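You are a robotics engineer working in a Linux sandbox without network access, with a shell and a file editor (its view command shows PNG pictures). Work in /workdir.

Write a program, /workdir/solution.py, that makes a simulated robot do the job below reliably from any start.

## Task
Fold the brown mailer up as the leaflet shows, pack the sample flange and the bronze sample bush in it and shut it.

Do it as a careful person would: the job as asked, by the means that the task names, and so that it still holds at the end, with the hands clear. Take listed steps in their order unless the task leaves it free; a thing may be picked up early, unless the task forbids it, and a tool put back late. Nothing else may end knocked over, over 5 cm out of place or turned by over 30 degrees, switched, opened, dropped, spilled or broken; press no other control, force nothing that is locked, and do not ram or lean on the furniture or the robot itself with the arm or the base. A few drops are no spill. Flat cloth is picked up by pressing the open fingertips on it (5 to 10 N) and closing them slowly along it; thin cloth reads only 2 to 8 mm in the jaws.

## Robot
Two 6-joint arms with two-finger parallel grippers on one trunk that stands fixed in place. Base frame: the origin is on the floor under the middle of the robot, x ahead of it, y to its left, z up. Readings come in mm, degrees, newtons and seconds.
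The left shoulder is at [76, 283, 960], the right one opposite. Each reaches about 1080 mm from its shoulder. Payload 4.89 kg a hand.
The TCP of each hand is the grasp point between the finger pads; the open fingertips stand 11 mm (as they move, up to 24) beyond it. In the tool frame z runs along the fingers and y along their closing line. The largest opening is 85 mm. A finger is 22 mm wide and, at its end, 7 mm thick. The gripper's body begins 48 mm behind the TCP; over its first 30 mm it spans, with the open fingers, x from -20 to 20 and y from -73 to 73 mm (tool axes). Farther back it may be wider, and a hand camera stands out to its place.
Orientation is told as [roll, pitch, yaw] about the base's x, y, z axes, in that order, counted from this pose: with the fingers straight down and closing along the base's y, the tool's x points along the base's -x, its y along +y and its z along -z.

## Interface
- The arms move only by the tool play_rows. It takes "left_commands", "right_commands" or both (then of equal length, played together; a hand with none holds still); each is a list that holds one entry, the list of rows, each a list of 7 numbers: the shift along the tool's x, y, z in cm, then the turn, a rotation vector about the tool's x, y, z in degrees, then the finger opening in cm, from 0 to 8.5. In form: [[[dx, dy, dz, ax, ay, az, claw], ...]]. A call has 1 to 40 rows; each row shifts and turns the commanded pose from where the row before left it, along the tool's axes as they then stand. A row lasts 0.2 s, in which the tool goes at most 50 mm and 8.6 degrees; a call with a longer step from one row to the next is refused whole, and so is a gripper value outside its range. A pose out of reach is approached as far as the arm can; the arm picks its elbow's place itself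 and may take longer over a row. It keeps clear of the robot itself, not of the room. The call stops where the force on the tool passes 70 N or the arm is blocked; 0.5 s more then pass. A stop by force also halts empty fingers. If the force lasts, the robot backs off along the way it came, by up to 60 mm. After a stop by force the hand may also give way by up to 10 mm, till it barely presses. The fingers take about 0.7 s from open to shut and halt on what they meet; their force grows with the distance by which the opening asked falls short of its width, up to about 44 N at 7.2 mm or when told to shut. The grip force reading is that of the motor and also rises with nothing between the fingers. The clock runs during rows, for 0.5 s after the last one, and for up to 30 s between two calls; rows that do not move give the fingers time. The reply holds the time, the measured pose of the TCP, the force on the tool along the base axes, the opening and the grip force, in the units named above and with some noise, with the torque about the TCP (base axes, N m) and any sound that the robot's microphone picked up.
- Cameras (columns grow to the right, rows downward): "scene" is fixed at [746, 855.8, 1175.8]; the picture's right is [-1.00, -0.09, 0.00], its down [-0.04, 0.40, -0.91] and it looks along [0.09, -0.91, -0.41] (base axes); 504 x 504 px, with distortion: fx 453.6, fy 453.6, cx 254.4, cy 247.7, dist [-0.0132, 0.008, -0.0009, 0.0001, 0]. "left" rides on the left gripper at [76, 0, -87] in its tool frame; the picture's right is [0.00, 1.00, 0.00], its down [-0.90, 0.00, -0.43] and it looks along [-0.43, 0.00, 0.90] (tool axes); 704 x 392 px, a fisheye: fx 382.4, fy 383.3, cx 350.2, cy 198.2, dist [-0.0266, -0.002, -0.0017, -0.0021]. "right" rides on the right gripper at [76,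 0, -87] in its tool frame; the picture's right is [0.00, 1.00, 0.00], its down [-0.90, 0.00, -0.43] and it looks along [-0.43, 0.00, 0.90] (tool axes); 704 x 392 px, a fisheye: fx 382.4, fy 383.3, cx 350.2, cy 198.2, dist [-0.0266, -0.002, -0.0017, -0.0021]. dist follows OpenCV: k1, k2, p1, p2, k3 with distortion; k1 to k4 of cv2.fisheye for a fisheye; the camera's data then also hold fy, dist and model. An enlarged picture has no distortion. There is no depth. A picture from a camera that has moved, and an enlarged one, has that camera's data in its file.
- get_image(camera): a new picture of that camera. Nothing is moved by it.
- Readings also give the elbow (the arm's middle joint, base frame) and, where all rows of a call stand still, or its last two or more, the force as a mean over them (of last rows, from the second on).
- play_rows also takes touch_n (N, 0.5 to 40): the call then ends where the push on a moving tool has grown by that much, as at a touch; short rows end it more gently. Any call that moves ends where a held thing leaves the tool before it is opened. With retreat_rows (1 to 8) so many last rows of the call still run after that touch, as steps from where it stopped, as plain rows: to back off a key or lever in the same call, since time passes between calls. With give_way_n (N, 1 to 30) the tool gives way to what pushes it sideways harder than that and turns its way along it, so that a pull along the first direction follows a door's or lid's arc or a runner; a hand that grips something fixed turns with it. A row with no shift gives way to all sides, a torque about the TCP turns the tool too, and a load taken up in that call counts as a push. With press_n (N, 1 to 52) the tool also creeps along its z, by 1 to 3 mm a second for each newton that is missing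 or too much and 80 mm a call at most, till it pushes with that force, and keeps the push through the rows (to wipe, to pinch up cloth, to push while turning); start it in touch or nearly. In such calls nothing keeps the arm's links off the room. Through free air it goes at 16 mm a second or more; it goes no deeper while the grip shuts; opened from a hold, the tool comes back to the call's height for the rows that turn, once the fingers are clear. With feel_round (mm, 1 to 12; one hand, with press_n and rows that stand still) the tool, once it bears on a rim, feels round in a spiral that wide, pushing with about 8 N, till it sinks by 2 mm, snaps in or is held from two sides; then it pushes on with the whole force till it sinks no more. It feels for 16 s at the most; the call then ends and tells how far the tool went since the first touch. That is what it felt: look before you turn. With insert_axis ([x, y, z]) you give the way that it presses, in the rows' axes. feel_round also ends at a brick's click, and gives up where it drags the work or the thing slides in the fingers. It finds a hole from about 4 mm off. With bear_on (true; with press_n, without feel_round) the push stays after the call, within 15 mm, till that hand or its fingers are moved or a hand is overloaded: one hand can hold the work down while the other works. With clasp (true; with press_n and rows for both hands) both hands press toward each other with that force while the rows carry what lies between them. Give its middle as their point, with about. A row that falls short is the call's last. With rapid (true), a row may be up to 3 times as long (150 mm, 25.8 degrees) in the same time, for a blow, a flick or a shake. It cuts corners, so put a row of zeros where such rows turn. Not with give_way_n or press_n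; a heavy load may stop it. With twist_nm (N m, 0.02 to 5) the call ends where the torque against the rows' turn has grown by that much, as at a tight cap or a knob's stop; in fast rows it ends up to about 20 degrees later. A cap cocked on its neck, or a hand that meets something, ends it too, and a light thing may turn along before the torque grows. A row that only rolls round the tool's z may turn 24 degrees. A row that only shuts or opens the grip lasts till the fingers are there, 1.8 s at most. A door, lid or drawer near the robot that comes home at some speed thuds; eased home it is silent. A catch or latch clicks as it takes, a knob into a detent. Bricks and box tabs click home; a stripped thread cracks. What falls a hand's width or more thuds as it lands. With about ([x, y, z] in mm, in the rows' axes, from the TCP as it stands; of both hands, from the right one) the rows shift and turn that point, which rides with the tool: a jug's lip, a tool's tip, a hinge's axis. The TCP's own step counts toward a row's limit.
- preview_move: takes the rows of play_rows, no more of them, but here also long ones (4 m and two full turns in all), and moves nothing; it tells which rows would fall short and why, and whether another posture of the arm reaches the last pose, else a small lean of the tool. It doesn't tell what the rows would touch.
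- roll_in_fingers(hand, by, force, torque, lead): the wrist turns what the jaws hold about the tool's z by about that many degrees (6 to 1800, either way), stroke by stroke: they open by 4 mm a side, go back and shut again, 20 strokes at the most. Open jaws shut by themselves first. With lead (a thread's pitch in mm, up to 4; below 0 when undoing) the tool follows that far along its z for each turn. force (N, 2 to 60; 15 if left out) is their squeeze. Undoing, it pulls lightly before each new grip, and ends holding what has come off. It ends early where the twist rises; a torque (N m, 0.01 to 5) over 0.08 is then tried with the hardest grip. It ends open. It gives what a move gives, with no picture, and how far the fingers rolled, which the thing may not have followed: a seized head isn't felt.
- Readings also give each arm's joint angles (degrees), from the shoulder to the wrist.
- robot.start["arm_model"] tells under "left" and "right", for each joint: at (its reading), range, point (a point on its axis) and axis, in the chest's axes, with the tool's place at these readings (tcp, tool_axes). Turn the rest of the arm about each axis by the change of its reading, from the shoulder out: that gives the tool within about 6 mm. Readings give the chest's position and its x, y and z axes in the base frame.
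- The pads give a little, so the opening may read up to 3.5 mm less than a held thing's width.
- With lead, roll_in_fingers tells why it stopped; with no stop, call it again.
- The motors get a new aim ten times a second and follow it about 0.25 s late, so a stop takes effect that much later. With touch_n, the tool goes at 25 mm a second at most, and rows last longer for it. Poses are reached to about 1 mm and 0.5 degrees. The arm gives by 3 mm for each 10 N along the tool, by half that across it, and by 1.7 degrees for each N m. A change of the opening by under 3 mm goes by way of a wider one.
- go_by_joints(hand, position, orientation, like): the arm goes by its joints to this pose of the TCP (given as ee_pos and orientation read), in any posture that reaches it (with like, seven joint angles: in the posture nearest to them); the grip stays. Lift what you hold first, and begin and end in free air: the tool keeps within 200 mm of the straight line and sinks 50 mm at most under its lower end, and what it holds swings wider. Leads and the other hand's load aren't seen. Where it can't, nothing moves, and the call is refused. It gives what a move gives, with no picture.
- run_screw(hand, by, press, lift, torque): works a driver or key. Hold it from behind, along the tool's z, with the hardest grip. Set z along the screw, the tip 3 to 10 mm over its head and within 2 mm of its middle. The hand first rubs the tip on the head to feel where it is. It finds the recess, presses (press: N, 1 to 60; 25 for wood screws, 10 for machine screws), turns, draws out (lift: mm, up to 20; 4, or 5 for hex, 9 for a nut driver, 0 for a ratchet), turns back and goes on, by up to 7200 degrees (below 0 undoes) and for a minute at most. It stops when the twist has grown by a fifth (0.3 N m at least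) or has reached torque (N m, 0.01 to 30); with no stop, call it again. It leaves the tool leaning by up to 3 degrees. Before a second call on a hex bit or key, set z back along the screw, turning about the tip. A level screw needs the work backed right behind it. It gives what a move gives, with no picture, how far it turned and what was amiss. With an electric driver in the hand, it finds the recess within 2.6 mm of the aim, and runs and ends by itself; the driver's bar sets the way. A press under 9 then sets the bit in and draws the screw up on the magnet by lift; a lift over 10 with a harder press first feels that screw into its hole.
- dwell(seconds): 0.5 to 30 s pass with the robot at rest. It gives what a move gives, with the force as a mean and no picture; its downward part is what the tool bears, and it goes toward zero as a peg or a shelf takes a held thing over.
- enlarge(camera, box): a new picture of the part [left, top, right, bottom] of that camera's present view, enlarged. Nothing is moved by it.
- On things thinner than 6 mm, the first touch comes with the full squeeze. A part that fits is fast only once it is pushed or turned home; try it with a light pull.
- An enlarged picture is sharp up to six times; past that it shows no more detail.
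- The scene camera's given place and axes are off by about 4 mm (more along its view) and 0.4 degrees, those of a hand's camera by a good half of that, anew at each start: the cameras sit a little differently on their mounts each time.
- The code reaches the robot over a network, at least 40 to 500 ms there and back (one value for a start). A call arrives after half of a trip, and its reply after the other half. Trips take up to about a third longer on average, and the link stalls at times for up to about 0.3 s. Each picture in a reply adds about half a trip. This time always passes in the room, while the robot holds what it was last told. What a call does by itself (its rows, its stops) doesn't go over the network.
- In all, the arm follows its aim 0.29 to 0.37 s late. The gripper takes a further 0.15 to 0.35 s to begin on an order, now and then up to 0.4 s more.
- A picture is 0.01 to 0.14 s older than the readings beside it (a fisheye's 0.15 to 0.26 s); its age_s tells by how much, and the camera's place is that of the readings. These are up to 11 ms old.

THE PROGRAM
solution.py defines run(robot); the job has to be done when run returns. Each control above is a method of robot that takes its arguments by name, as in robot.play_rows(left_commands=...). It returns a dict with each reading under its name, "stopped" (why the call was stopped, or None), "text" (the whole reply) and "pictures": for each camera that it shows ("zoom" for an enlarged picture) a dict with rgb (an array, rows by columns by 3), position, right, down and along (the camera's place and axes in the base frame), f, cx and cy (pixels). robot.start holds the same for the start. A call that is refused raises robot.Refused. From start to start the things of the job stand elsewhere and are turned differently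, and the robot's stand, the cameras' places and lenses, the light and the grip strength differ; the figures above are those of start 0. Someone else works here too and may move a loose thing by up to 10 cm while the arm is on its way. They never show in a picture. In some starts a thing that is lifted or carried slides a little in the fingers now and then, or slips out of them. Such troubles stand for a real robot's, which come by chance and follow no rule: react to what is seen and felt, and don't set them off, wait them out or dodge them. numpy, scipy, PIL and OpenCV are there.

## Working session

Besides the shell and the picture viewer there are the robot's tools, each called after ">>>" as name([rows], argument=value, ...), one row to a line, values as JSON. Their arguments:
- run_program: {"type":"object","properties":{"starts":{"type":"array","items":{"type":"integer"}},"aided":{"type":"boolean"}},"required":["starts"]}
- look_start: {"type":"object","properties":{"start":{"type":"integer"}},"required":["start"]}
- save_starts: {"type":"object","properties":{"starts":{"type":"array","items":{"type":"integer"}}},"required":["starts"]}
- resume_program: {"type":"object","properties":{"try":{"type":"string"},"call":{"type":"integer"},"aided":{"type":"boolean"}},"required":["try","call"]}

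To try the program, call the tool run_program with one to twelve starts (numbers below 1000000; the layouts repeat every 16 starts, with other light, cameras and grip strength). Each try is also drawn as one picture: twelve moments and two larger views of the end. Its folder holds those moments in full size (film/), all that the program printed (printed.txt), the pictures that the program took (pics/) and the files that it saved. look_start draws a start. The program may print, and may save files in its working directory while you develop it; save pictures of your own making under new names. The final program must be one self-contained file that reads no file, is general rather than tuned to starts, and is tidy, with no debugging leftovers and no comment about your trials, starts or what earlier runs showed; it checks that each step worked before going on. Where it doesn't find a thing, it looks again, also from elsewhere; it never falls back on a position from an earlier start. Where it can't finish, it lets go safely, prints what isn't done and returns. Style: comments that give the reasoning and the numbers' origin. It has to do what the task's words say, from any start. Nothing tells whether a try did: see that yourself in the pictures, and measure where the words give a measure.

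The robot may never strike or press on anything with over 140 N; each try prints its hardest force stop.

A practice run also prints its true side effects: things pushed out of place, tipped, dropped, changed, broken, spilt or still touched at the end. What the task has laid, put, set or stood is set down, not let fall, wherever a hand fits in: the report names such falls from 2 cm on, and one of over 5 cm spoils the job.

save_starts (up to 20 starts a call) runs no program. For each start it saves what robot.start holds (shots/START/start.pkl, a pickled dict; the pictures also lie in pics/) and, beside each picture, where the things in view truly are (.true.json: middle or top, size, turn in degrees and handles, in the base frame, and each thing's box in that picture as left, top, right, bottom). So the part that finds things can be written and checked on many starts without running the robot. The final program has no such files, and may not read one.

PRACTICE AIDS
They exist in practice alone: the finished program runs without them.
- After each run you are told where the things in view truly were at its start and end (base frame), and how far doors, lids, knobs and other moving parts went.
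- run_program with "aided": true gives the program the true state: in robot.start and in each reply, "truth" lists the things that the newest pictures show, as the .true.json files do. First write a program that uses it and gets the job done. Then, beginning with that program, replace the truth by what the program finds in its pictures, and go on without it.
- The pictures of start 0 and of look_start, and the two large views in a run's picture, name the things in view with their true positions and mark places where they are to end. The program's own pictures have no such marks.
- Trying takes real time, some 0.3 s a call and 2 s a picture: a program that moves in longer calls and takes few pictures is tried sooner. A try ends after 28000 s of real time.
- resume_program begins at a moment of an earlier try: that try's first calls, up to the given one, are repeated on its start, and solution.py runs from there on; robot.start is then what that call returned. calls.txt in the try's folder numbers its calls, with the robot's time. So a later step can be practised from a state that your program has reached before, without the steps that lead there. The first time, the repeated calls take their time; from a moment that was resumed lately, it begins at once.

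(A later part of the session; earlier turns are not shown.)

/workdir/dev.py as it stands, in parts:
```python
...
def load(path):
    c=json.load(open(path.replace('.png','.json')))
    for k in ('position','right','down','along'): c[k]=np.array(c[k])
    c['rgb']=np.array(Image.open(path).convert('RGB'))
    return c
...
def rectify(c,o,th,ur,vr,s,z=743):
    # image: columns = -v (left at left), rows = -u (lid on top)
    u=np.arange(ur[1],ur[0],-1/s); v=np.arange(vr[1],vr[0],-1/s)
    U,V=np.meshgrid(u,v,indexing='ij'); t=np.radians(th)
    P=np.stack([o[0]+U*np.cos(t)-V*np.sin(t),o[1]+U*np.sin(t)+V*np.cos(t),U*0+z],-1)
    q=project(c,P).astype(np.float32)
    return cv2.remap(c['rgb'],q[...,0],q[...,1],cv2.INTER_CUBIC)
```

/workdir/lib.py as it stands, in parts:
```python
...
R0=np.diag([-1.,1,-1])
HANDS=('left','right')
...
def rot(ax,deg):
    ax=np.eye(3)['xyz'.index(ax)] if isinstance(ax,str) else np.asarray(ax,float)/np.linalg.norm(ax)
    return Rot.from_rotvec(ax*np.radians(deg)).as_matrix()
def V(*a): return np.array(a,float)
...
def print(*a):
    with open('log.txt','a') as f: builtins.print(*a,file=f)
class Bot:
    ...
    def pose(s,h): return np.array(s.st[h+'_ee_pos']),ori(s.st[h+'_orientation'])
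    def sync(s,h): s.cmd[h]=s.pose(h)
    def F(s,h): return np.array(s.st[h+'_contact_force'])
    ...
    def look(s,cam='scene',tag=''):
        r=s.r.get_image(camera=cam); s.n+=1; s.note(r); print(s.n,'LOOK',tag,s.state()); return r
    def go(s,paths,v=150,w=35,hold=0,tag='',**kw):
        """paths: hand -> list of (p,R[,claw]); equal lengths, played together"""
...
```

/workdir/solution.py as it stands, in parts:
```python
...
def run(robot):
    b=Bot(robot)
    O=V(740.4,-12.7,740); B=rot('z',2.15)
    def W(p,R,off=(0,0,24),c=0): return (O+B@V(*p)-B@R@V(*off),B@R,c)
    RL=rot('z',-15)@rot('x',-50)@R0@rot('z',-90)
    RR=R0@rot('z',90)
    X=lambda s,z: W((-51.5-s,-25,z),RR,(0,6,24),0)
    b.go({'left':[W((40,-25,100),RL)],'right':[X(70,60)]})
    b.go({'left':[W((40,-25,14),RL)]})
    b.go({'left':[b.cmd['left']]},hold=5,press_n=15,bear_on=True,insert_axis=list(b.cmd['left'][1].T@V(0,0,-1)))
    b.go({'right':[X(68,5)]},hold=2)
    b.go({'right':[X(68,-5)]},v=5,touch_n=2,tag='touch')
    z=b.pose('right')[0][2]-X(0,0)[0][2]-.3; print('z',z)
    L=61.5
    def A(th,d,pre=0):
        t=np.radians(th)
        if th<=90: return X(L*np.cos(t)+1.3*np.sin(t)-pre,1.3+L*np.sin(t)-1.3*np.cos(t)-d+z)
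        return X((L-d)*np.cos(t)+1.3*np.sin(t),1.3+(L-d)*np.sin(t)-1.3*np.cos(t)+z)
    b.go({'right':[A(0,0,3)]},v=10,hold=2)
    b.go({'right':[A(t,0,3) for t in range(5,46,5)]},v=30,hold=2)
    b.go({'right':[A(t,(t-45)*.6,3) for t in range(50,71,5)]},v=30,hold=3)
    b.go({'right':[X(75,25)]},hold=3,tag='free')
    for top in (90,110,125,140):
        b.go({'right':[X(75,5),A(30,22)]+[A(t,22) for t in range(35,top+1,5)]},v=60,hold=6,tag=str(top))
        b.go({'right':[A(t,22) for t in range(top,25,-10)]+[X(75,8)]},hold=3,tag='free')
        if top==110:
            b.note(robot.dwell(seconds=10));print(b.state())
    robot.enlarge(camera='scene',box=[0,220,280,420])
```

```bash
cd /workdir; python3 - <<'E'
s=open('solution.py').read()
s=s.replace("W((40,-25,100),RL)","W((15,-25,100),RL)").replace("W((40,-25,14),RL)","W((15,-25,14),RL)").replace("press_n=15","press_n=30").replace("rot('z',-15)","rot('z',-25)")
s=s.replace("X(L*np.cos(t)+1.3*np.sin(t)-pre,1.3+L*np.sin(t)","X((L-pre)*np.cos(t)+1.3*np.sin(t),1.3+(L-pre)*np.sin(t)")
s=s.replace("(t-45)*.6,3","(t-45)*.6,2").replace("110,125,140","105,120,135").replace('top==110','top==105')
open('solution.py','w').write(s)
E
```

```text
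(no output)
```

>>> run_program(starts=[11], aided=true)

```text
start 11: the program ran to its end; ended at 69 s after 19 calls; force stops 0; side effects: pk box is still touched; picture: runs/008_start11/film.png
truly, at the start (base frame, mm): brown mailer middle [740.0, -13.0, 741.0], turned -88.0 degrees; sample flange middle [878.0, -215.0, 748.0], turned -1.0 degrees; brown mailer inside top [744.0, -12.0, 743.0], turned -88.0 degrees; bronze sample bush middle [758.0, 258.0, 748.0], turned 38.0 degrees; brown mailer right front ear middle [664.0, -128.0, 741.0], turned to -0.0 degrees (shut 90.0, open 0.0); brown mailer right inner wall middle [747.0, -203.0, 741.0], turned to -0.0 degrees (shut 90.0, open 0.0); brown mailer right wall top middle [746.0, -170.0, 741.0], turned to -0.0 degrees (shut 90.0, open 0.0); brown mailer right outer wall middle [745.0, -136.0, 741.0], turned to -0.0 degrees (shut 90.0, open 0.0); brown mailer front wall middle [659.0, -16.0, 741.0], turned to 0.0 degrees (shut 90.0, open 0.0); brown mailer right back ear middle [825.0, -122.0, 741.0], turned to 0.0 degrees (shut 90.0, open 0.0); brown mailer left inner wall middle [733.0, 178.0, 741.0], turned to -0.0 degrees (shut 90.0, open 0.0); brown mailer left wall top middle [734.0, 145.0, 741.0], turned to -0.0 degrees (shut 90.0, open 0.0); brown mailer left front ear middle [656.0, 97.0, 741.0], turned to -0.0 degrees (shut 90.0, open 0.0); brown mailer left outer wall middle [736.0, 111.0, 741.0], turned to -0.0 degrees (shut 90.0, open 0.0); brown mailer back wall middle [822.0, -9.0, 741.0], turned to -0.0 degrees (shut 90.0, open 0.0); brown mailer right lid wing middle [907.0, -111.0, 741.0], turned to 0.0 degrees (shut 90.0, open 0.0)
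truly, at the end (base frame, mm): brown mailer middle [742.0, -13.0, 741.0], turned -88.0 degrees; sample flange middle [878.0, -215.0, 748.0], turned -1.0 degrees; brown mailer inside top [746.0, -13.0, 743.0], turned -88.0 degrees; bronze sample bush middle [758.0, 258.0, 748.0], turned 38.0 degrees; brown mailer back wall middle [824.0, -10.0, 741.0], turned to 0.0 degrees (shut 90.0, open 0.0); brown mailer front wall middle [660.0, -16.0, 742.0], turned to 0.2 degrees (shut 90.0, open 0.0); brown mailer right front ear middle [666.0, -128.0, 742.0], turned to 0.0 degrees (shut 90.0, open 0.0); brown mailer right outer wall middle [747.0, -137.0, 742.0], turned to 0.1 degrees (shut 90.0, open 0.0); brown mailer right back ear middle [827.0, -122.0, 742.0], turned to 0.0 degrees (shut 90.0, open 0.0); brown mailer left back ear middle [818.0, 103.0, 742.0], turned to 0.0 degrees (shut 90.0, open 0.0); brown mailer left outer wall middle [737.0, 111.0, 742.0], turned to 0.0 degrees (shut 90.0, open 0.0); brown mailer lid middle [904.0, -7.0, 742.0], turned to -0.0 degrees (shut 90.0, open 0.0); brown mailer left front ear middle [657.0, 96.0, 742.0], turned to -0.0 degrees (shut 90.0, open 0.0); brown mailer right wall top middle [748.0, -171.0, 742.0], turned to -0.0 degrees (shut 90.0, open 0.0); brown mailer left wall top middle [736.0, 145.0, 742.0], turned to -0.0 degrees (shut 90.0, open 0.0); brown mailer right lid wing middle [908.0, -111.0, 741.0], turned to 0.0 degrees (shut 90.0, open 0.0)
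truly, parts that move: brown mailer right front ear turns from 90 (shut) to 0 (open) degrees: -0 at the start, -0 to -0 on the way, 0 at the end; brown mailer right inner wall turns from 90 (shut) to 0 (open) degrees: -0 at the start, -0 to -0 on the way, -0 at the end; brown mailer right wall top turns from 90 (shut) to 0 (open) degrees: -0 at the start, -0 to -0 on the way, -0 at the end; brown mailer right outer wall turns from 90 (shut) to 0 (open) degrees: -0 at the start, -0 to 0.1 on the way, 0.1 at the end; brown mailer front wall turns from 90 (shut) to 0 (open) degrees: 0 at the start, 0 to 0.3 on the way, 0.2 at the end; brown mailer right back ear turns from 90 (shut) to 0 (open) degrees: 0 at the start, 0 to 0 on the way, 0 at the end; brown mailer left inner wall turns from 90 (shut) to 0 (open) degrees: -0 at the start, -0 to -0 on the way, -0 at the end; brown mailer left wall top turns from 90 (shut) to 0 (open) degrees: -0 at the start, -0 to -0 on the way, -0 at the end
```

```bash
cd /workdir; ./L
```

```text
/workdir/runs/008_start11
1 t=3.8 l e[-0.1 -0.3 1.2] F[ 0.3 -0.1 0.4] o0 | r e[ 1.1 -0.3 0. ] F[ 0.2 0.4 -0.1] o0 box[740, -13, 741] y-88 t0 
2 t=5.2 l e[ 1.2 -0. 0.1] F[ 0. -0.1 0.2] o0 | rF[ 1. 1. -0.] box[740, -13, 741] y-88 t0 
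3 t=7.2 l e[ 1.4 0.1 -3.6] F[-10.2 1.8 29.1] o0 | rF[0. 0. 1.] box[740, -13, 741] y-88 t0 
4 t=9.7 lF[-9. 2. 28.] | r e[ 0.4 -0. 0.5] F[ 0.2 0.2 -0.1] o0 box[741, -13, 741] y-88 t0 
5 touch t=11.8 lF[-8. 2. 28.] | r e[ 0.5 -0.3 4.9] F[ 0.1 -0.5 1.6] o0 box[741, -13, 741] y-88 t0 stopped in row 7 (right hand): the force on the tool changed by as muc 
z -0.4000000000000227
6 t=14.0 lF[-8. 1. 28.] | r e[-1.8 0.3 0.3] F[-2.9 -0.7 1.6] o0 box[741, -13, 741] y-88 t0 
7 t=17.0 lF[-7. 1. 28.] | r e[-0.3 0.2 0.3] F[-0.5 -0.4 0.8] o0 box[741, -13, 741] y-88 t0 
8 t=19.3 lF[-6. 1. 28.] | r e[-0.1 0.1 -0.1] F[-0.1 0.3 0.8] o0 box[741, -13, 741] y-88 t0 
9 free t=21.1 lF[-6. 0. 30.] | r e[-0.1 0.5 -0.1] F[-0.1 -1.2 -0.4] o0 box[741, -13, 741] y-88 t0 
10 90 t=26.3 lF[-6. 1. 30.] | r e[-0.2 -0.4 -0.6] F[ 0.6 0.3 -0.9] o0 box[741, -13, 741] y-88 t0 
11 free t=29.3 lF[-7. 1. 31.] | r e[-0.2 -0.2 1.1] F[0. 0.2 0.6] o0 box[741, -13, 741] y-88 t0 
12 105 t=34.9 lF[-5. 1. 30.] | r e[-1.2 1. 0.6] F[-0.3 -1.5 -0.1] o0 box[742, -13, 741] y-88 t0 
13 free t=38.1 lF[-6. 0. 30.] | r e[-0.6 -0.5 1.2] F[ 0.9 -0.1 -0.6] o0 box[742, -13, 741] y-88 t0 
box[742, -13, 741] y-88 t0 
14 120 t=54.9 lF[-5. 0. 30.] | r e[-0.8 0.6 0.1] F[-0.3 1.3 0.1] o0 box[742, -13, 741] y-88 t0 
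15 free t=58.5 lF[-3. 0. 30.] | r e[-1.1 0.2 -0.8] F[-0.2 0.5 -0.1] o0 box[742, -13, 741] y-88 t0 
16 135 t=65.3 lF[-4. 1. 29.] | r e[-1. 0.7 1. ] F[ 1. -0.2 0.4] o0 box[742, -13, 741] y-88 t0 
17 free t=69.1 lF[-4. -0. 29.] | r e[ 0.3 1.8 -0.4] F[-0.4 -0.5 0.2] o0 box[742, -13, 741] y-88 t0 
```

```bash
cd /workdir; python3 - <<'E'
s=open('solution.py').read()
s=s.replace("""    b.go({'right':[A(0,0,3)]},v=10,hold=2)
""","""    pre=3
    for i in range(5):
        b.go({'right':[A(0,0,pre)]},v=10,hold=3)
        f=-b.F('right')[0]
        if f>8.5: break
        pre+=min(2.5,(10-f)/2.5)
""").replace("A(t,0,3)","A(t,0,pre-max(0,t-25)*.1)").replace("(t-45)*.6,2","(t-45)*.6,pre-3")
open('solution.py','w').write(s)
E
```

```text
(no output)
```

>>> run_program(starts=[11], aided=true)

```text
start 11: the program ran to its end; ended at 73 s after 21 calls; force stops 0; side effects: pk box is still touched; picture: runs/009_start11/film.png
truly, at the start (base frame, mm): brown mailer middle [740.0, -13.0, 741.0], turned -88.0 degrees; sample flange middle [878.0, -215.0, 748.0], turned -1.0 degrees; brown mailer inside top [744.0, -12.0, 743.0], turned -88.0 degrees; bronze sample bush middle [758.0, 258.0, 748.0], turned 38.0 degrees; brown mailer right front ear middle [664.0, -128.0, 741.0], turned to -0.0 degrees (shut 90.0, open 0.0); brown mailer right inner wall middle [747.0, -203.0, 741.0], turned to -0.0 degrees (shut 90.0, open 0.0); brown mailer right wall top middle [746.0, -170.0, 741.0], turned to -0.0 degrees (shut 90.0, open 0.0); brown mailer right outer wall middle [745.0, -136.0, 741.0], turned to -0.0 degrees (shut 90.0, open 0.0); brown mailer front wall middle [659.0, -16.0, 741.0], turned to 0.0 degrees (shut 90.0, open 0.0); brown mailer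 right back ear middle [825.0, -122.0, 741.0], turned to 0.0 degrees (shut 90.0, open 0.0); brown mailer left inner wall middle [733.0, 178.0, 741.0], turned to -0.0 degrees (shut 90.0, open 0.0); brown mailer left wall top middle [734.0, 145.0, 741.0], turned to -0.0 degrees (shut 90.0, open 0.0); brown mailer left front ear middle [656.0, 97.0, 741.0], turned to -0.0 degrees (shut 90.0, open 0.0); brown mailer left outer wall middle [736.0, 111.0, 741.0], turned to -0.0 degrees (shut 90.0, open 0.0); brown mailer back wall middle [822.0, -9.0, 741.0], turned to -0.0 degrees (shut 90.0, open 0.0); brown mailer right lid wing middle [907.0, -111.0, 741.0], turned to 0.0 degrees (shut 90.0, open 0.0)
truly, at the end (base frame, mm): brown mailer middle [743.0, -13.0, 741.0], turned -88.0 degrees; sample flange middle [878.0, -215.0, 748.0], turned -1.0 degrees; brown mailer inside top [747.0, -13.0, 743.0], turned -88.0 degrees; bronze sample bush middle [758.0, 258.0, 748.0], turned 38.0 degrees; brown mailer back wall middle [825.0, -10.0, 741.0], turned to 0.0 degrees (shut 90.0, open 0.0); brown mailer front wall middle [661.0, -16.0, 744.0], turned to 3.8 degrees (shut 90.0, open 0.0); brown mailer right front ear middle [667.0, -129.0, 743.0], turned to 0.0 degrees (shut 90.0, open 0.0); brown mailer right outer wall middle [748.0, -137.0, 742.0], turned to 0.1 degrees (shut 90.0, open 0.0); brown mailer right back ear middle [828.0, -122.0, 742.0], turned to 0.0 degrees (shut 90.0, open 0.0); brown mailer left back ear middle [819.0, 103.0, 742.0], turned to 0.0 degrees (shut 90.0, open 0.0); brown mailer left outer wall middle [738.0, 111.0, 742.0], turned to 0.0 degrees (shut 90.0, open 0.0); brown mailer lid middle [905.0, -6.0, 742.0], turned to -0.0 degrees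 (shut 90.0, open 0.0); brown mailer left front ear middle [658.0, 96.0, 743.0], turned to -0.0 degrees (shut 90.0, open 0.0); brown mailer right wall top middle [749.0, -171.0, 742.0], turned to -0.0 degrees (shut 90.0, open 0.0); brown mailer left wall top middle [737.0, 145.0, 742.0], turned to -0.0 degrees (shut 90.0, open 0.0); brown mailer right lid wing middle [909.0, -111.0, 741.0], turned to 0.0 degrees (shut 90.0, open 0.0)
truly, parts that move: brown mailer right front ear turns from 90 (shut) to 0 (open) degrees: -0 at the start, -0 to -0 on the way, 0 at the end; brown mailer right inner wall turns from 90 (shut) to 0 (open) degrees: -0 at the start, -0 to -0 on the way, -0 at the end; brown mailer right wall top turns from 90 (shut) to 0 (open) degrees: -0 at the start, -0 to -0 on the way, -0 at the end; brown mailer right outer wall turns from 90 (shut) to 0 (open) degrees: -0 at the start, -0 to 0.1 on the way, 0.1 at the end; brown mailer front wall turns from 90 (shut) to 0 (open) degrees: 0 at the start, 0 to 3.8 on the way, 3.8 at the end; brown mailer right back ear turns from 90 (shut) to 0 (open) degrees: 0 at the start, 0 to 0 on the way, 0 at the end; brown mailer left inner wall turns from 90 (shut) to 0 (open) degrees: -0 at the start, -0 to -0 on the way, -0 at the end; brown mailer left wall top turns from 90 (shut) to 0 (open) degrees: -0 at the start, -0 to -0 on the way, -0 at the end
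```

```bash
cd /workdir; ./L
```

```text
/workdir/runs/009_start11
1 t=3.6 l e[ 0.1 -0.2 1.5] F[ 0.5 -0.3 0.3] o0 | r e[ 0.5 -0. 0.3] F[ 0.2 0.5 -0.1] o0 box[740, -13, 741] y-88 t0 
2 t=5.0 l e[ 1.5 0.2 -0.2] F[-0.1 0.1 0.1] o0 | rF[ 0. 1. -0.] box[740, -13, 741] y-88 t0 
3 t=7.0 l e[ 1.7 0.1 -3.7] F[-10.4 1.8 30.9] o0 | rF[0. 0. 1.] box[740, -13, 741] y-88 t0 
4 t=9.5 lF[-10. 3. 30.] | r e[1. 0.3 0.6] F[-0.1 0. 0.6] o0 box[741, -13, 741] y-88 t0 
5 touch t=11.6 lF[-8. 2. 31.] | r e[ 0.3 -0.3 5. ] F[-0.7 -0.1 1.3] o0 box[741, -13, 741] y-88 t0 stopped in row 7 (right hand): the force on the tool changed by as muc 
z -0.3
6 t=14.0 lF[-9. 2. 31.] | r e[-1.9 0.8 0.3] F[-2.2 -0.4 1. ] o0 box[741, -13, 741] y-88 t0 
7 t=15.7 lF[-6. 2. 30.] | r e[-2.9 0.7 0.1] F[-7.5 -0.3 3.5] o0 box[742, -13, 741] y-88 t0 
8 t=17.3 lF[-5. 1. 28.] | r e[-3.1 0.8 0.4] F[-10. -0.5 5.4] o0 box[742, -13, 741] y-88 t0 
9 t=20.3 lF[-2. 1. 30.] | r e[-0.9 0.9 0. ] F[ 0.6 -1.3 -0.7] o0 box[743, -13, 741] y-88 t0 F=4 
10 t=22.7 lF[-2. 2. 29.] | r e[-1. -0.4 -0.9] F[ 0.3 -0.9 0.1] o0 box[743, -13, 741] y-88 t0 F=4 
11 free t=24.5 lF[-1. 1. 29.] | r e[-1.5 1.1 0.1] F[ 0.2 -0.2 -1. ] o0 box[743, -13, 741] y-88 t0 F=4 
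12 90 t=29.7 lF[-1. 2. 28.] | r e[-1.1 0.2 -0.4] F[-0.5 0.4 0.8] o0 box[743, -13, 741] y-88 t0 F=4 
13 free t=32.7 lF[-1. 0. 29.] | r e[0.8 0.1 1.4] F[-0.8 1.1 0.4] o0 box[743, -13, 741] y-88 t0 F=4 
14 105 t=38.3 lF[-2. 0. 29.] | r e[ 0.3 0.6 -0.1] F[0.1 0.9 0.5] o0 box[743, -13, 741] y-88 t0 F=4 
15 free t=41.5 lF[-2. 1. 29.] | r e[-1.1 0.4 -0.6] F[-0.1 0.4 0.5] o0 box[743, -13, 741] y-88 t0 F=4 
box[743, -13, 741] y-88 t0 F=4
16 120 t=58.3 lF[-1. 2. 29.] | r e[-0.7 0.5 -0.9] F[ 0.1 0. -0.2] o0 box[743, -13, 741] y-88 t0 F=4 
17 free t=61.9 lF[-1. 1. 30.] | r e[-0.2 0.8 -0.2] F[0.1 0.5 0.4] o0 box[743, -13, 741] y-88 t0 F=4 
18 135 t=68.7 lF[-2. 0. 29.] | r e[-1. 0.7 0.4] F[ 0.3 -0.3 0.1] o0 box[743, -13, 741] y-88 t0 F=4 
19 free t=72.5 lF[-2. 1. 29.] | r e[-0.3 0.5 -0.3] F[-0.4 0. -1.4] o0 box[743, -13, 741] y-88 t0 F=4 
```

```bash
cd /workdir; python3 - <<'E'
s=open('solution.py').read()
a=s.index("    pre=3"); e=s.index("    b.go({'right':[X(75,25)]}")
s=s[:a]+"""    b.go({'right':[A(0,0,0)]},v=10)
    ax=list(b.cmd['right'][1].T@B@V(1,0,0))
    b.go({'right':[b.cmd['right']]*6+[(b.cmd['right'][0]+V(0,0,25),b.cmd['right'][1])]},v=6,press_n=13,insert_axis=ax); b.sync('right')
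    b.go({'right':[X(75,25)]},hold=3,tag='free')
    b.go({'right':[X(75,2),X(60,2)]})
    ax=list(b.cmd['right'][1].T@B@V(1,0,0))
    b.go({'right':[b.cmd['right']]*4+[(b.cmd['right'][0]+V(10,0,30),b.cmd['right'][1])]},v=6,press_n=9,insert_axis=ax); b.sync('right')
"""+s[e:]
s=s.replace("RR=R0@rot('z',90)","RR=R0").replace("RR,(0,6,24)","RR,(-11,0,24)").replace("-51.5-s,-25,z","-51.5-s,-30,z")
s=s.replace("X(75,5),A(30,22)","X(75,3),A(30,25)").replace("A(t,22) for t in range(35","A(t,max(18,25-(t-30)*.2)) for t in range(35")
open('solution.py','w').write(s)
E
```

```text
(no output)
```

>>> run_program(starts=[11], aided=true)

```text
start 11: the program ran to its end; ended at 79 s after 21 calls; force stops 0; side effects: pk box is still touched; picture: runs/010_start11/film.png
truly, at the start (base frame, mm): brown mailer middle [740.0, -13.0, 741.0], turned -88.0 degrees; sample flange middle [878.0, -215.0, 748.0], turned -1.0 degrees; brown mailer inside top [744.0, -12.0, 743.0], turned -88.0 degrees; bronze sample bush middle [758.0, 258.0, 748.0], turned 38.0 degrees; brown mailer right front ear middle [664.0, -128.0, 741.0], turned to -0.0 degrees (shut 90.0, open 0.0); brown mailer right inner wall middle [747.0, -203.0, 741.0], turned to -0.0 degrees (shut 90.0, open 0.0); brown mailer right wall top middle [746.0, -170.0, 741.0], turned to -0.0 degrees (shut 90.0, open 0.0); brown mailer right outer wall middle [745.0, -136.0, 741.0], turned to -0.0 degrees (shut 90.0, open 0.0); brown mailer front wall middle [659.0, -16.0, 741.0], turned to 0.0 degrees (shut 90.0, open 0.0); brown mailer right back ear middle [825.0, -122.0, 741.0], turned to 0.0 degrees (shut 90.0, open 0.0); brown mailer left inner wall middle [733.0, 178.0, 741.0], turned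 to -0.0 degrees (shut 90.0, open 0.0); brown mailer left wall top middle [734.0, 145.0, 741.0], turned to -0.0 degrees (shut 90.0, open 0.0); brown mailer left front ear middle [656.0, 97.0, 741.0], turned to -0.0 degrees (shut 90.0, open 0.0); brown mailer left outer wall middle [736.0, 111.0, 741.0], turned to -0.0 degrees (shut 90.0, open 0.0); brown mailer back wall middle [822.0, -9.0, 741.0], turned to -0.0 degrees (shut 90.0, open 0.0); brown mailer right lid wing middle [907.0, -111.0, 741.0], turned to 0.0 degrees (shut 90.0, open 0.0)
truly, at the end (base frame, mm): brown mailer middle [746.0, -12.0, 741.0], turned -88.0 degrees; sample flange middle [878.0, -215.0, 748.0], turned -1.0 degrees; brown mailer inside top [750.0, -12.0, 743.0], turned -88.0 degrees; bronze sample bush middle [758.0, 258.0, 748.0], turned 38.0 degrees; brown mailer back wall middle [828.0, -9.0, 741.0], turned to 0.0 degrees (shut 90.0, open 0.0); brown mailer front wall middle [684.0, -15.0, 770.0], turned to 70.1 degrees (shut 90.0, open 0.0); brown mailer right front ear middle [689.0, -127.0, 769.0], turned to 0.0 degrees (shut 90.0, open 0.0); brown mailer right outer wall middle [751.0, -136.0, 742.0], turned to 0.2 degrees (shut 90.0, open 0.0); brown mailer right back ear middle [831.0, -121.0, 742.0], turned to 0.0 degrees (shut 90.0, open 0.0); brown mailer left back ear middle [822.0, 103.0, 742.0], turned to 0.0 degrees (shut 90.0, open 0.0); brown mailer left outer wall middle [741.0, 112.0, 742.0], turned to 0.0 degrees (shut 90.0, open 0.0); brown mailer lid middle [908.0, -6.0, 742.0], turned to -0.0 degrees (shut 90.0, open 0.0); brown mailer left front ear middle [680.0, 97.0, 769.0], turned to 0.0 degrees (shut 90.0, open 0.0); brown mailer right wall top middle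 [753.0, -170.0, 742.0], turned to -0.0 degrees (shut 90.0, open 0.0); brown mailer left wall top middle [739.0, 145.0, 742.0], turned to -0.0 degrees (shut 90.0, open 0.0); brown mailer right lid wing middle [913.0, -110.0, 742.0], turned to -0.0 degrees (shut 90.0, open 0.0)
truly, parts that move: brown mailer right front ear turns from 90 (shut) to 0 (open) degrees: -0 at the start, -0 to -0 on the way, 0 at the end; brown mailer right inner wall turns from 90 (shut) to 0 (open) degrees: -0 at the start, -0 to -0 on the way, -0 at the end; brown mailer right wall top turns from 90 (shut) to 0 (open) degrees: -0 at the start, -0 to -0 on the way, -0 at the end; brown mailer right outer wall turns from 90 (shut) to 0 (open) degrees: -0 at the start, -0 to 0.2 on the way, 0.2 at the end; brown mailer front wall turns from 90 (shut) to 0 (open) degrees: 0 at the start, 0 to 127.8 on the way, 70.1 at the end; brown mailer right back ear turns from 90 (shut) to 0 (open) degrees: 0 at the start, 0 to 0 on the way, 0 at the end; brown mailer left inner wall turns from 90 (shut) to 0 (open) degrees: -0 at the start, -0 to -0 on the way, -0 at the end; brown mailer left wall top turns from 90 (shut) to 0 (open) degrees: -0 at the start, -0 to -0 on the way, -0 at the end
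```

```bash
cd /workdir; ./L
```

```text
/workdir/runs/010_start11
1 t=3.9 l e[ 0.2 -0.2 0.8] F[ 0.3 -0.2 0.2] o0 | r e[ 1. -0.8 0.2] F[ 0.2 0.4 -0.1] o0 box[740, -13, 741] y-88 t0 
2 t=5.2 l e[ 1.4 0.2 -0.3] F[-0.1 0.1 0. ] o0 | rF[ 0. 1. -0.] box[740, -13, 741] y-88 t0 
3 t=7.2 l e[ 1.5 0.2 -3.7] F[-10.4 1.9 30.8] o0 | rF[0. 0. 1.] box[740, -13, 741] y-88 t0 
4 t=9.7 lF[-10. 3. 30.] | r e[ 1.5 -0.7 0.3] F[-0.1 0. 0.6] o0 box[741, -13, 741] y-88 t0 
5 touch t=12.0 lF[-8. 2. 31.] | r e[ 0.6 -0.6 5. ] F[-0.8 -0.1 1.4] o0 box[741, -13, 741] y-88 t0 stopped in row 8 (right hand): the force on the tool changed by as muc 
z -0.3
6 t=13.4 lF[-10. 2. 31.] | r e[-0. 0.2 0.3] F[-0.9 -1.7 1.8] o0 box[741, -13, 741] y-88 t0 
7 t=19.6 lF[ 2. -0. 30.] | r e[ 9. 1.1 -2. ] F[-10.6 -1.2 -1.6] o0 box[744, -13, 741] y-88 t0 F=22 
8 free t=21.2 lF[-0. 3. 31.] | r e[ 4.5 -0.3 1.2] F[0.1 0.4 0.1] o0 box[744, -13, 741] y-88 t0 F=4 
9 t=22.4 lF[ 0. 1. 30.] | r e[ 2.7 -0.4 0.9] F[-4.9 -0.3 1. ] o0 box[744, -13, 741] y-88 t0 F=4 
10 t=29.4 lF[ 1. 1. 30.] | r e[ 1.4 -0.1 -1.2] F[-5.4 -0.8 -0.8] o0 box[744, -13, 741] y-88 t0 F=32 
11 free t=30.9 lF[ 1. 2. 31.] | r e[ 2. -0.3 1.5] F[-0.1 0.3 -0.9] o0 box[744, -13, 741] y-88 t0 F=10 
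12 90 t=36.1 lF[ 8. -1. 30.] | r e[ 1.3 -0.6 2. ] F[-2.6 0.8 1.6] o0 box[747, -12, 741] y-88 t0 F=85 
13 free t=39.1 lF[ 6. -1. 31.] | r e[ 2.2 -0.3 3.1] F[ 0.8 -0.7 -0.6] o0 box[747, -12, 741] y-88 t0 F=44 
14 105 t=44.7 lF[ 6. -1. 30.] | r e[ 1.8 -0.1 3.5] F[-3.1 -0.6 1.2] o0 box[747, -12, 741] y-88 t0 F=98 
15 free t=47.9 lF[ 6. -0. 31.] | r e[ 2.2 -1.1 2.7] F[ 0.5 0.2 -0.6] o0 box[746, -12, 741] y-88 t0 F=52 
box[746, -12, 741] y-88 t0 F=52
16 120 t=64.7 lF[ 6. -1. 31.] | r e[ 2.2 -0.3 3.3] F[-2. -0.7 3.3] o0 box[746, -12, 741] y-88 t0 F=114 
17 free t=68.3 lF[ 5. -0. 31.] | r e[ 2.1 -0.5 1. ] F[-0.4 -0.5 0.2] o0 box[746, -12, 741] y-88 t0 F=61 
18 135 t=75.1 lF[ 5. 0. 31.] | r e[1.9 0. 4.3] F[-1.8 -0.9 2.6] o0 box[746, -12, 741] y-88 t0 F=128 
19 free t=78.9 lF[ 4. 0. 31.] | r e[3.3 1.2 1.3] F[0.2 0.2 0.2] o0 box[746, -12, 741] y-88 t0 F=70 
```

```bash
cd /workdir
python3 - <<'E'
from dev import *
ims=[]
for s in range(16):
    c=load(f'shots/{s}/pics/000_scene.png')
    im=rectify(c,(0,0),0,(500,1400),(-600,600),.4,z=740).copy()
    for x in range(600,1400,100):
        for y in range(-500,600,100): cv2.circle(im,(int((600-y)*.4),int((1400-x)*.4)),2 if (x in(600,1100)) else 1,(255,0,0),-1)
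    cv2.putText(im,str(s),(5,20),0,.7,(255,255,0),2)
    ims.append(im)
Image.fromarray(np.vstack([np.hstack(ims[i:i+4]) for i in range(0,16,4)])).save('v/a.png')
E
```

```text
(no output)
```

View /workdir/v/a.png

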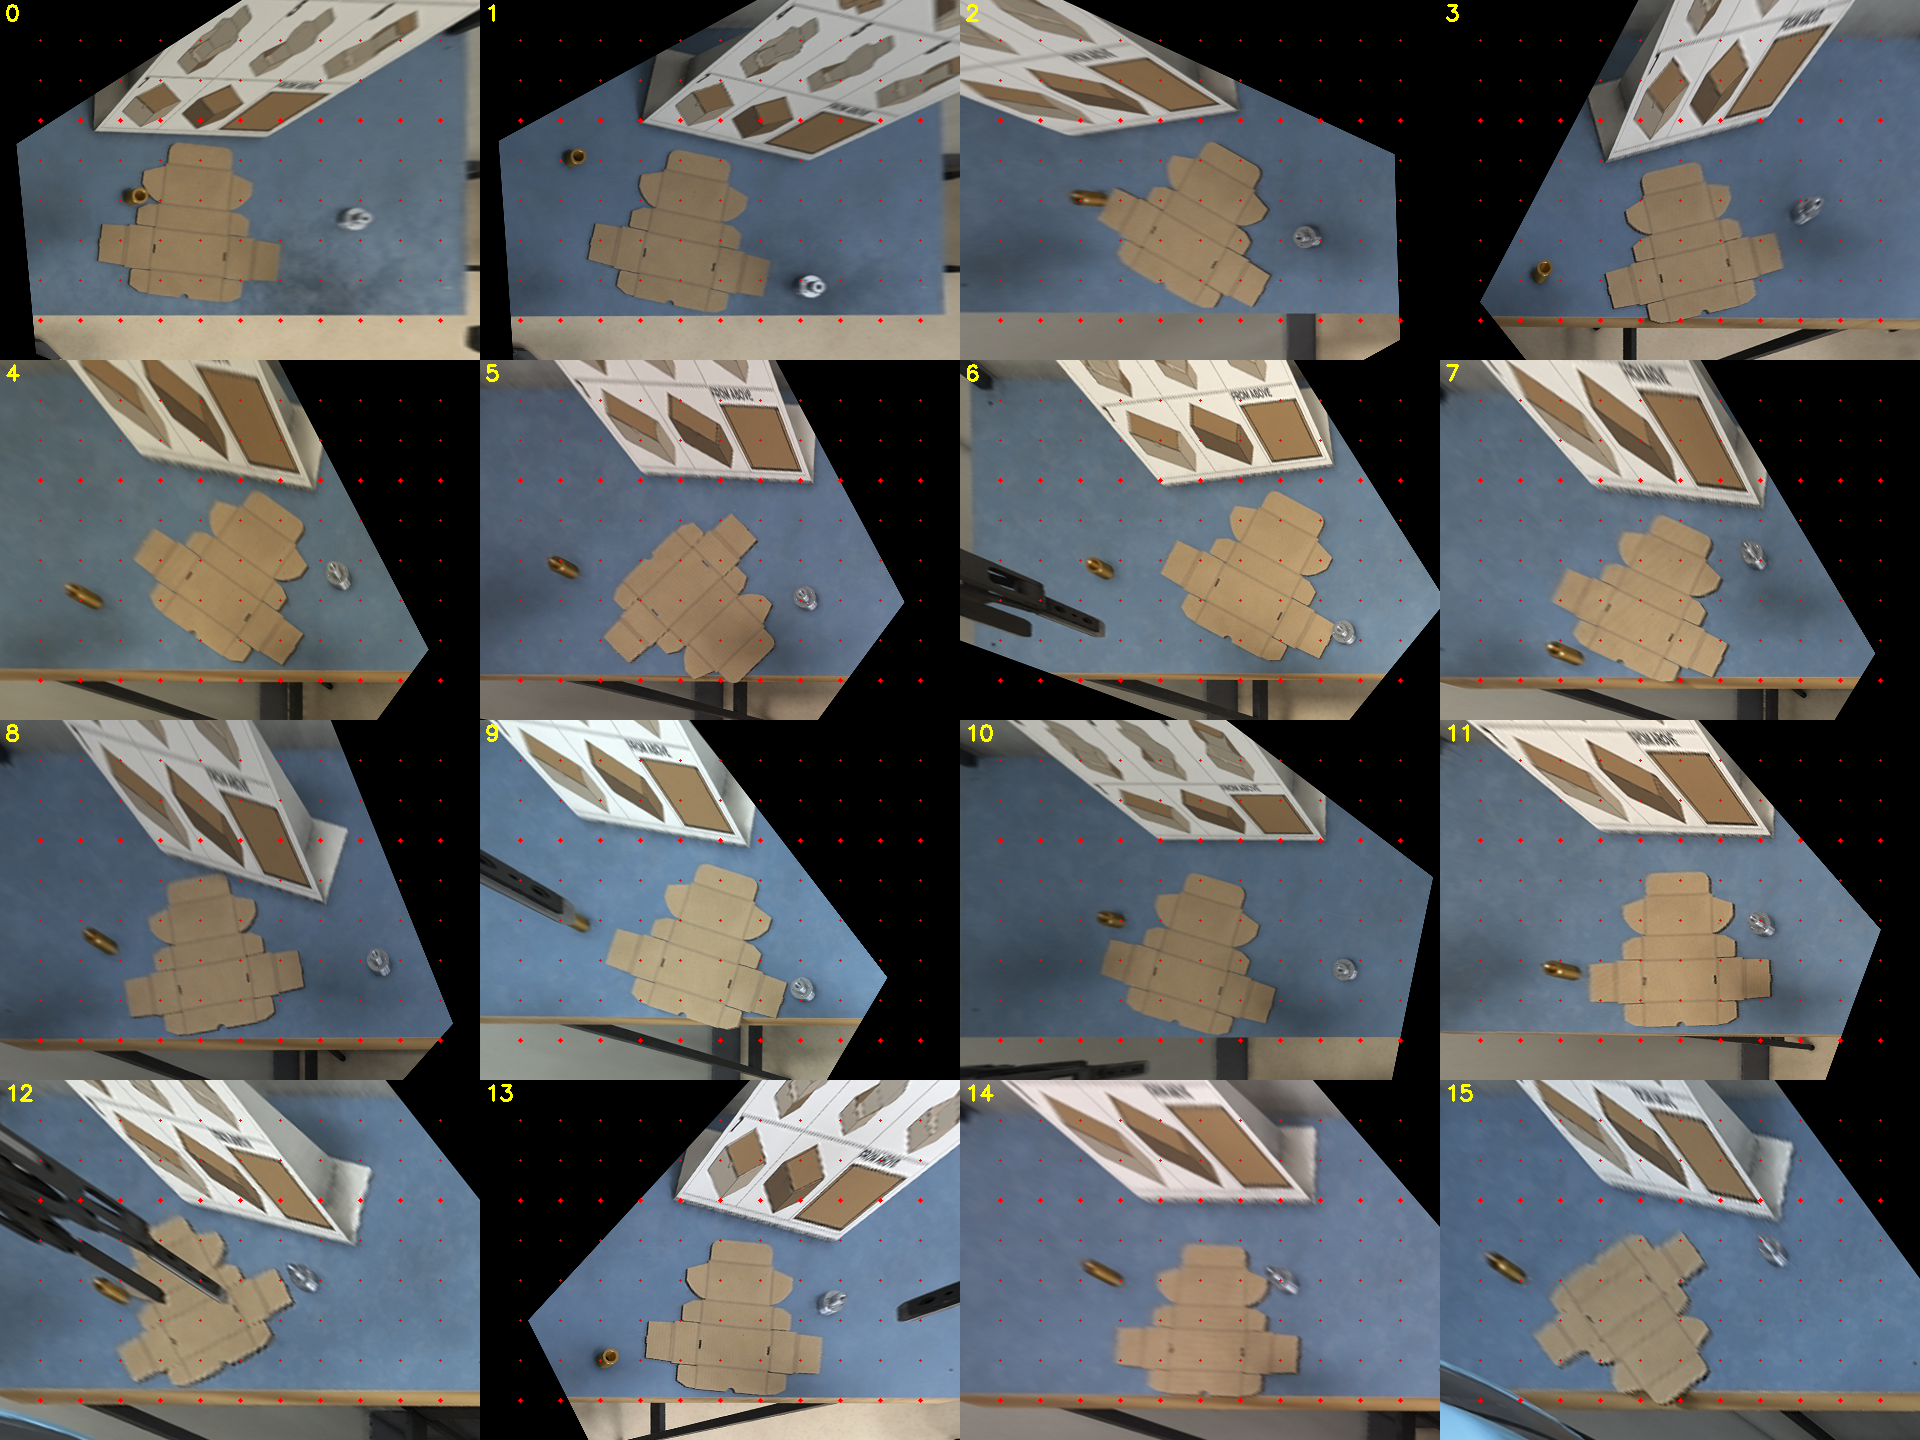

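```bash
cd /workdir
cat > steps.py <<'E'
from lib import *
M=np.diag([1.,-1,1])
sin=lambda a: np.sin(np.radians(a)); cos=lambda a: np.cos(np.radians(a))
def tiplen(c): return 24+np.sqrt(57**2-(c/2-5.5)**2)-56.73
def lean(out=0,fwd=0,roll=0,yaw=0): return rot('z',yaw)@rot('x',-out)@rot('y',-fwd)@R0@rot('z',roll)
class Job(Bot):
    def locate(s):
        T=s.cur if 'brown mailer' in s.cur else s.T
        m=T['brown mailer']; s.O=V(*m['centre'][:2],740); th=m['yaw']+90
        e=[]
        for t in T.values():
            if 'axis' in t and 'wall' in t['name']:
                a=np.degrees(np.arctan2(t['axis'][1],t['axis'][0])); e.append((a-th+45)%90-45)
        s.th=th+(np.mean(e)*.6 if e else 0); s.B=rot('z',s.th)
    def W(s,h,p,R,c=0,off=(0,0,0)):
        p=V(*p)-R@(V(*off)+V(0,0,tiplen(c)))
        if h=='right': p=M@p; R=M@R@M
        return (s.O+s.B@p,s.B@R,c)
    def dirn(s,h,d): return s.B@(M@V(*d) if h=='right' else V(*d))
    def where(s,h,off=(0,0,0)):
        p,R=s.pose(h); p=s.B.T@(p-s.O); R=s.B.T@R
        if h=='right': p=M@p; R=M@R@M
        return p+R@(V(*off)+V(0,0,tiplen(s.st[h+'_opening'])))
    def mv(s,h,P,**kw): return s.go({h:[s.W(h,*p) for p in P]},**kw)
    def up(s,h,dz): s.go({h:[(s.cmd[h][0]+V(0,0,dz),s.cmd[h][1])]})
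    def press(s,h,n):
        s.go({h:[s.cmd[h]]},hold=5,press_n=n,bear_on=True,insert_axis=list(s.cmd[h][1].T@V(0,0,-1)),tag='press'); s.sync(h)
    def lift(s,h,dz):
        s.up(h,dz); s.sync(h)
    def drag(s,O,th):
        R=lean(8)
        s.go({h:[s.W(h,(0,135,60),R),s.W(h,(0,135,6),R)] for h in HANDS})
        O0,t0=s.O,s.th; P={h:[s.cmd[h]]*5 for h in HANDS}
        for k in np.linspace(0,1,9)[1:]:
            s.O=O0+(O-O0)*k; s.B=rot('z',t0+(th-t0)*k)
            for h in HANDS: P[h].append(s.W(h,(0,135,6),R))
        s.go(P,v=60,press_n=6,hold=1,tag='drag')
        for h in HANDS: s.sync(h)
        s.go({h:[(s.cmd[h][0]+V(0,0,60),s.cmd[h][1])] for h in HANDS})
        for h in HANDS: s.sync(h)
        s.locate()
    def hold_base(s):
        R=lean(0,5)
        s.mv('left',[((0,35,50),R,85),((0,35,7),R,85)]); s.press('left',35)
    def hold_side(s,h):
        R=lean(25,0,90)
        s.mv(h,[((0,185,110),R,70),((0,172,12),R,70)]); s.press(h,25)
    def front(s,t,v=45,gap=0):
        pitch=min(55,177-t); R=lean(0,pitch)
        r,back=(61.5,15) if t<35 else (46.5,0)
        d=1.3+gap
        return ((-51.5-r*cos(t)-d*sin(t),v,1.3+r*sin(t)-d*cos(t)),R,0,(-11,0,-back))
    def front1(s):
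        h='right'
        s.mv(h,[((-150,120,60),lean(0,55)),((-135,65,-15),lean(0,55)),s.front(0,65,5)])
        s.mv(h,[s.front(t,65) for t in range(0,96,5)],v=50,hold=2,tag='front1')
        s.mv(h,[s.front(t,65) for t in range(85,34,-10)]+[((-140,80,40),lean(0,55))])
    def back1(s):
        h='right'; R=lean(0,30); off=(11,-6,0)
        s.mv(h,[((-100,170,100),lean(0,40)),((180,170,80),R),((233,90,20),R,0,off),((233,88,5),R,0,off)],hold=1)
        s.mv(h,[((233,88,-5),R,0,off)],v=6,touch_n=2,tag='touch')
        z=s.where(h,off)[2]-.2; print('z',z)
        s.mv(h,[((233,79,z),R,0,off)],v=15)
        A=lambda t:((51.5+181.5*cos(t),79,z+181.5*sin(t)),R,0,off)
        ax=list(s.cmd[h][1].T@s.dirn(h,(0,-1,0)))
        s.mv(h,[A(0)]*8+[A(t) for t in (.3,.6,1,1.5,2,3,4,5,*range(6,47,2))],press_n=5,insert_axis=ax,tag='back1'); s.sync(h)
        print(s.where(h,off))
        s.go({h:[(s.cmd[h][0]+s.dirn(h,(0,25,0)),s.cmd[h][1])]},hold=2); s.sync(h)
    def back(s,t,v=55,gap=0):
        r=190; d=gap+np.interp(t,[0,45,90,135,180],[25,24,14,12,11])
        return ((51.5+r*cos(t)+d*sin(t),v,1.3+r*sin(t)-d*cos(t)),lean(60,0,-90))
E
cat > solution.py <<'E'
import sys; sys.path.insert(0,'/workdir')
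from steps import *
def run(robot):
    s=Job(robot); s.locate()
    s.drag(V(705,-13,740),0)
    s.mv('right',[((-50,170,100),lean(0,30))])
    s.hold_base(); s.locate()
    s.front1(); s.locate()
    s.back1(); s.look()
    robot.enlarge(camera='scene',box=[0,170,280,420])
E
```

```text
(no output)
```

>>> run_program(starts=[11], aided=true)

```text
start 11: the program ran to its end; ended at 44 s after 16 calls; force stops 0; side effects: pk box is still touched; picture: runs/011_start11/film.png
truly, at the start (base frame, mm): brown mailer middle [740.0, -13.0, 741.0], turned -88.0 degrees; sample flange middle [878.0, -215.0, 748.0], turned -1.0 degrees; brown mailer inside top [744.0, -12.0, 743.0], turned -88.0 degrees; bronze sample bush middle [758.0, 258.0, 748.0], turned 38.0 degrees; brown mailer right front ear middle [664.0, -128.0, 741.0], turned to -0.0 degrees (shut 90.0, open 0.0); brown mailer right inner wall middle [747.0, -203.0, 741.0], turned to -0.0 degrees (shut 90.0, open 0.0); brown mailer right wall top middle [746.0, -170.0, 741.0], turned to -0.0 degrees (shut 90.0, open 0.0); brown mailer right outer wall middle [745.0, -136.0, 741.0], turned to -0.0 degrees (shut 90.0, open 0.0); brown mailer front wall middle [659.0, -16.0, 741.0], turned to 0.0 degrees (shut 90.0, open 0.0); brown mailer right back ear middle [825.0, -122.0, 741.0], turned to 0.0 degrees (shut 90.0, open 0.0); brown mailer left inner wall middle [733.0, 178.0, 741.0], turned to -0.0 degrees (shut 90.0, open 0.0); brown mailer left wall top middle [734.0, 145.0, 741.0], turned to -0.0 degrees (shut 90.0, open 0.0); brown mailer left front ear middle [656.0, 97.0, 741.0], turned to -0.0 degrees (shut 90.0, open 0.0); brown mailer left outer wall middle [736.0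, 111.0, 741.0], turned to -0.0 degrees (shut 90.0, open 0.0); brown mailer back wall middle [822.0, -9.0, 741.0], turned to -0.0 degrees (shut 90.0, open 0.0); brown mailer right lid wing middle [907.0, -111.0, 741.0], turned to 0.0 degrees (shut 90.0, open 0.0)
truly, at the end (base frame, mm): brown mailer middle [714.0, -13.0, 741.0], turned -89.0 degrees; sample flange middle [878.0, -215.0, 748.0], turned -1.0 degrees; brown mailer inside top [718.0, -13.0, 743.0], turned -89.0 degrees; bronze sample bush middle [758.0, 258.0, 748.0], turned 38.0 degrees; brown mailer front wall middle [641.0, -14.0, 763.0], turned to 45.4 degrees (shut 90.0, open 0.0); brown mailer back wall middle [796.0, -11.0, 742.0], turned to 1.6 degrees (shut 90.0, open 0.0); brown mailer left outer wall middle [711.0, 111.0, 742.0], turned to 0.1 degrees (shut 90.0, open 0.0); brown mailer left front ear middle [639.0, 98.0, 762.0], turned to 0.0 degrees (shut 90.0, open 0.0); brown mailer left back ear middle [792.0, 101.0, 742.0], turned to 0.0 degrees (shut 90.0, open 0.0); brown mailer left wall top middle [710.0, 145.0, 742.0], turned to 0.4 degrees (shut 90.0, open 0.0); brown mailer right lid wing middle [878.0, -114.0, 743.0], turned to -0.0 degrees (shut 90.0, open 0.0); brown mailer left inner wall middle [710.0, 178.0, 742.0], turned to -0.0 degrees (shut 90.0, open 0.0); brown mailer right outer wall middle [716.0, -137.0, 741.0], turned to 0.0 degrees (shut 90.0, open 0.0); brown mailer right front ear middle [644.0, -127.0, 762.0], turned to 0.0 degrees (shut 90.0, open 0.0); brown mailer lid middle [876.0, -9.0, 743.0], turned to -1.7 degrees (shut 90.0, open 0.0); brown mailer right back ear middle [797.0, -124.0, 742.0], turned to 0.0 degrees (shut 90.0, open 0.0)
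truly, parts that move: brown mailer right front ear turns from 90 (shut) to 0 (open) degrees: -0 at the start, -0 to -0 on the way, 0 at the end; brown mailer right inner wall turns from 90 (shut) to 0 (open) degrees: -0 at the start, -0 to -0 on the way, -0 at the end; brown mailer right wall top turns from 90 (shut) to 0 (open) degrees: -0 at the start, -0 to 0.4 on the way, 0.4 at the end; brown mailer right outer wall turns from 90 (shut) to 0 (open) degrees: -0 at the start, -0 to -0 on the way, 0 at the end; brown mailer front wall turns from 90 (shut) to 0 (open) degrees: 0 at the start, 0 to 91.4 on the way, 45.4 at the end; brown mailer right back ear turns from 90 (shut) to 0 (open) degrees: 0 at the start, 0 to 0 on the way, 0 at the end; brown mailer left inner wall turns from 90 (shut) to 0 (open) degrees: -0 at the start, -0 to -0 on the way, -0 at the end; brown mailer left wall top turns from 90 (shut) to 0 (open) degrees: -0 at the start, -0 to 0.4 on the way, 0.4 at the end
```

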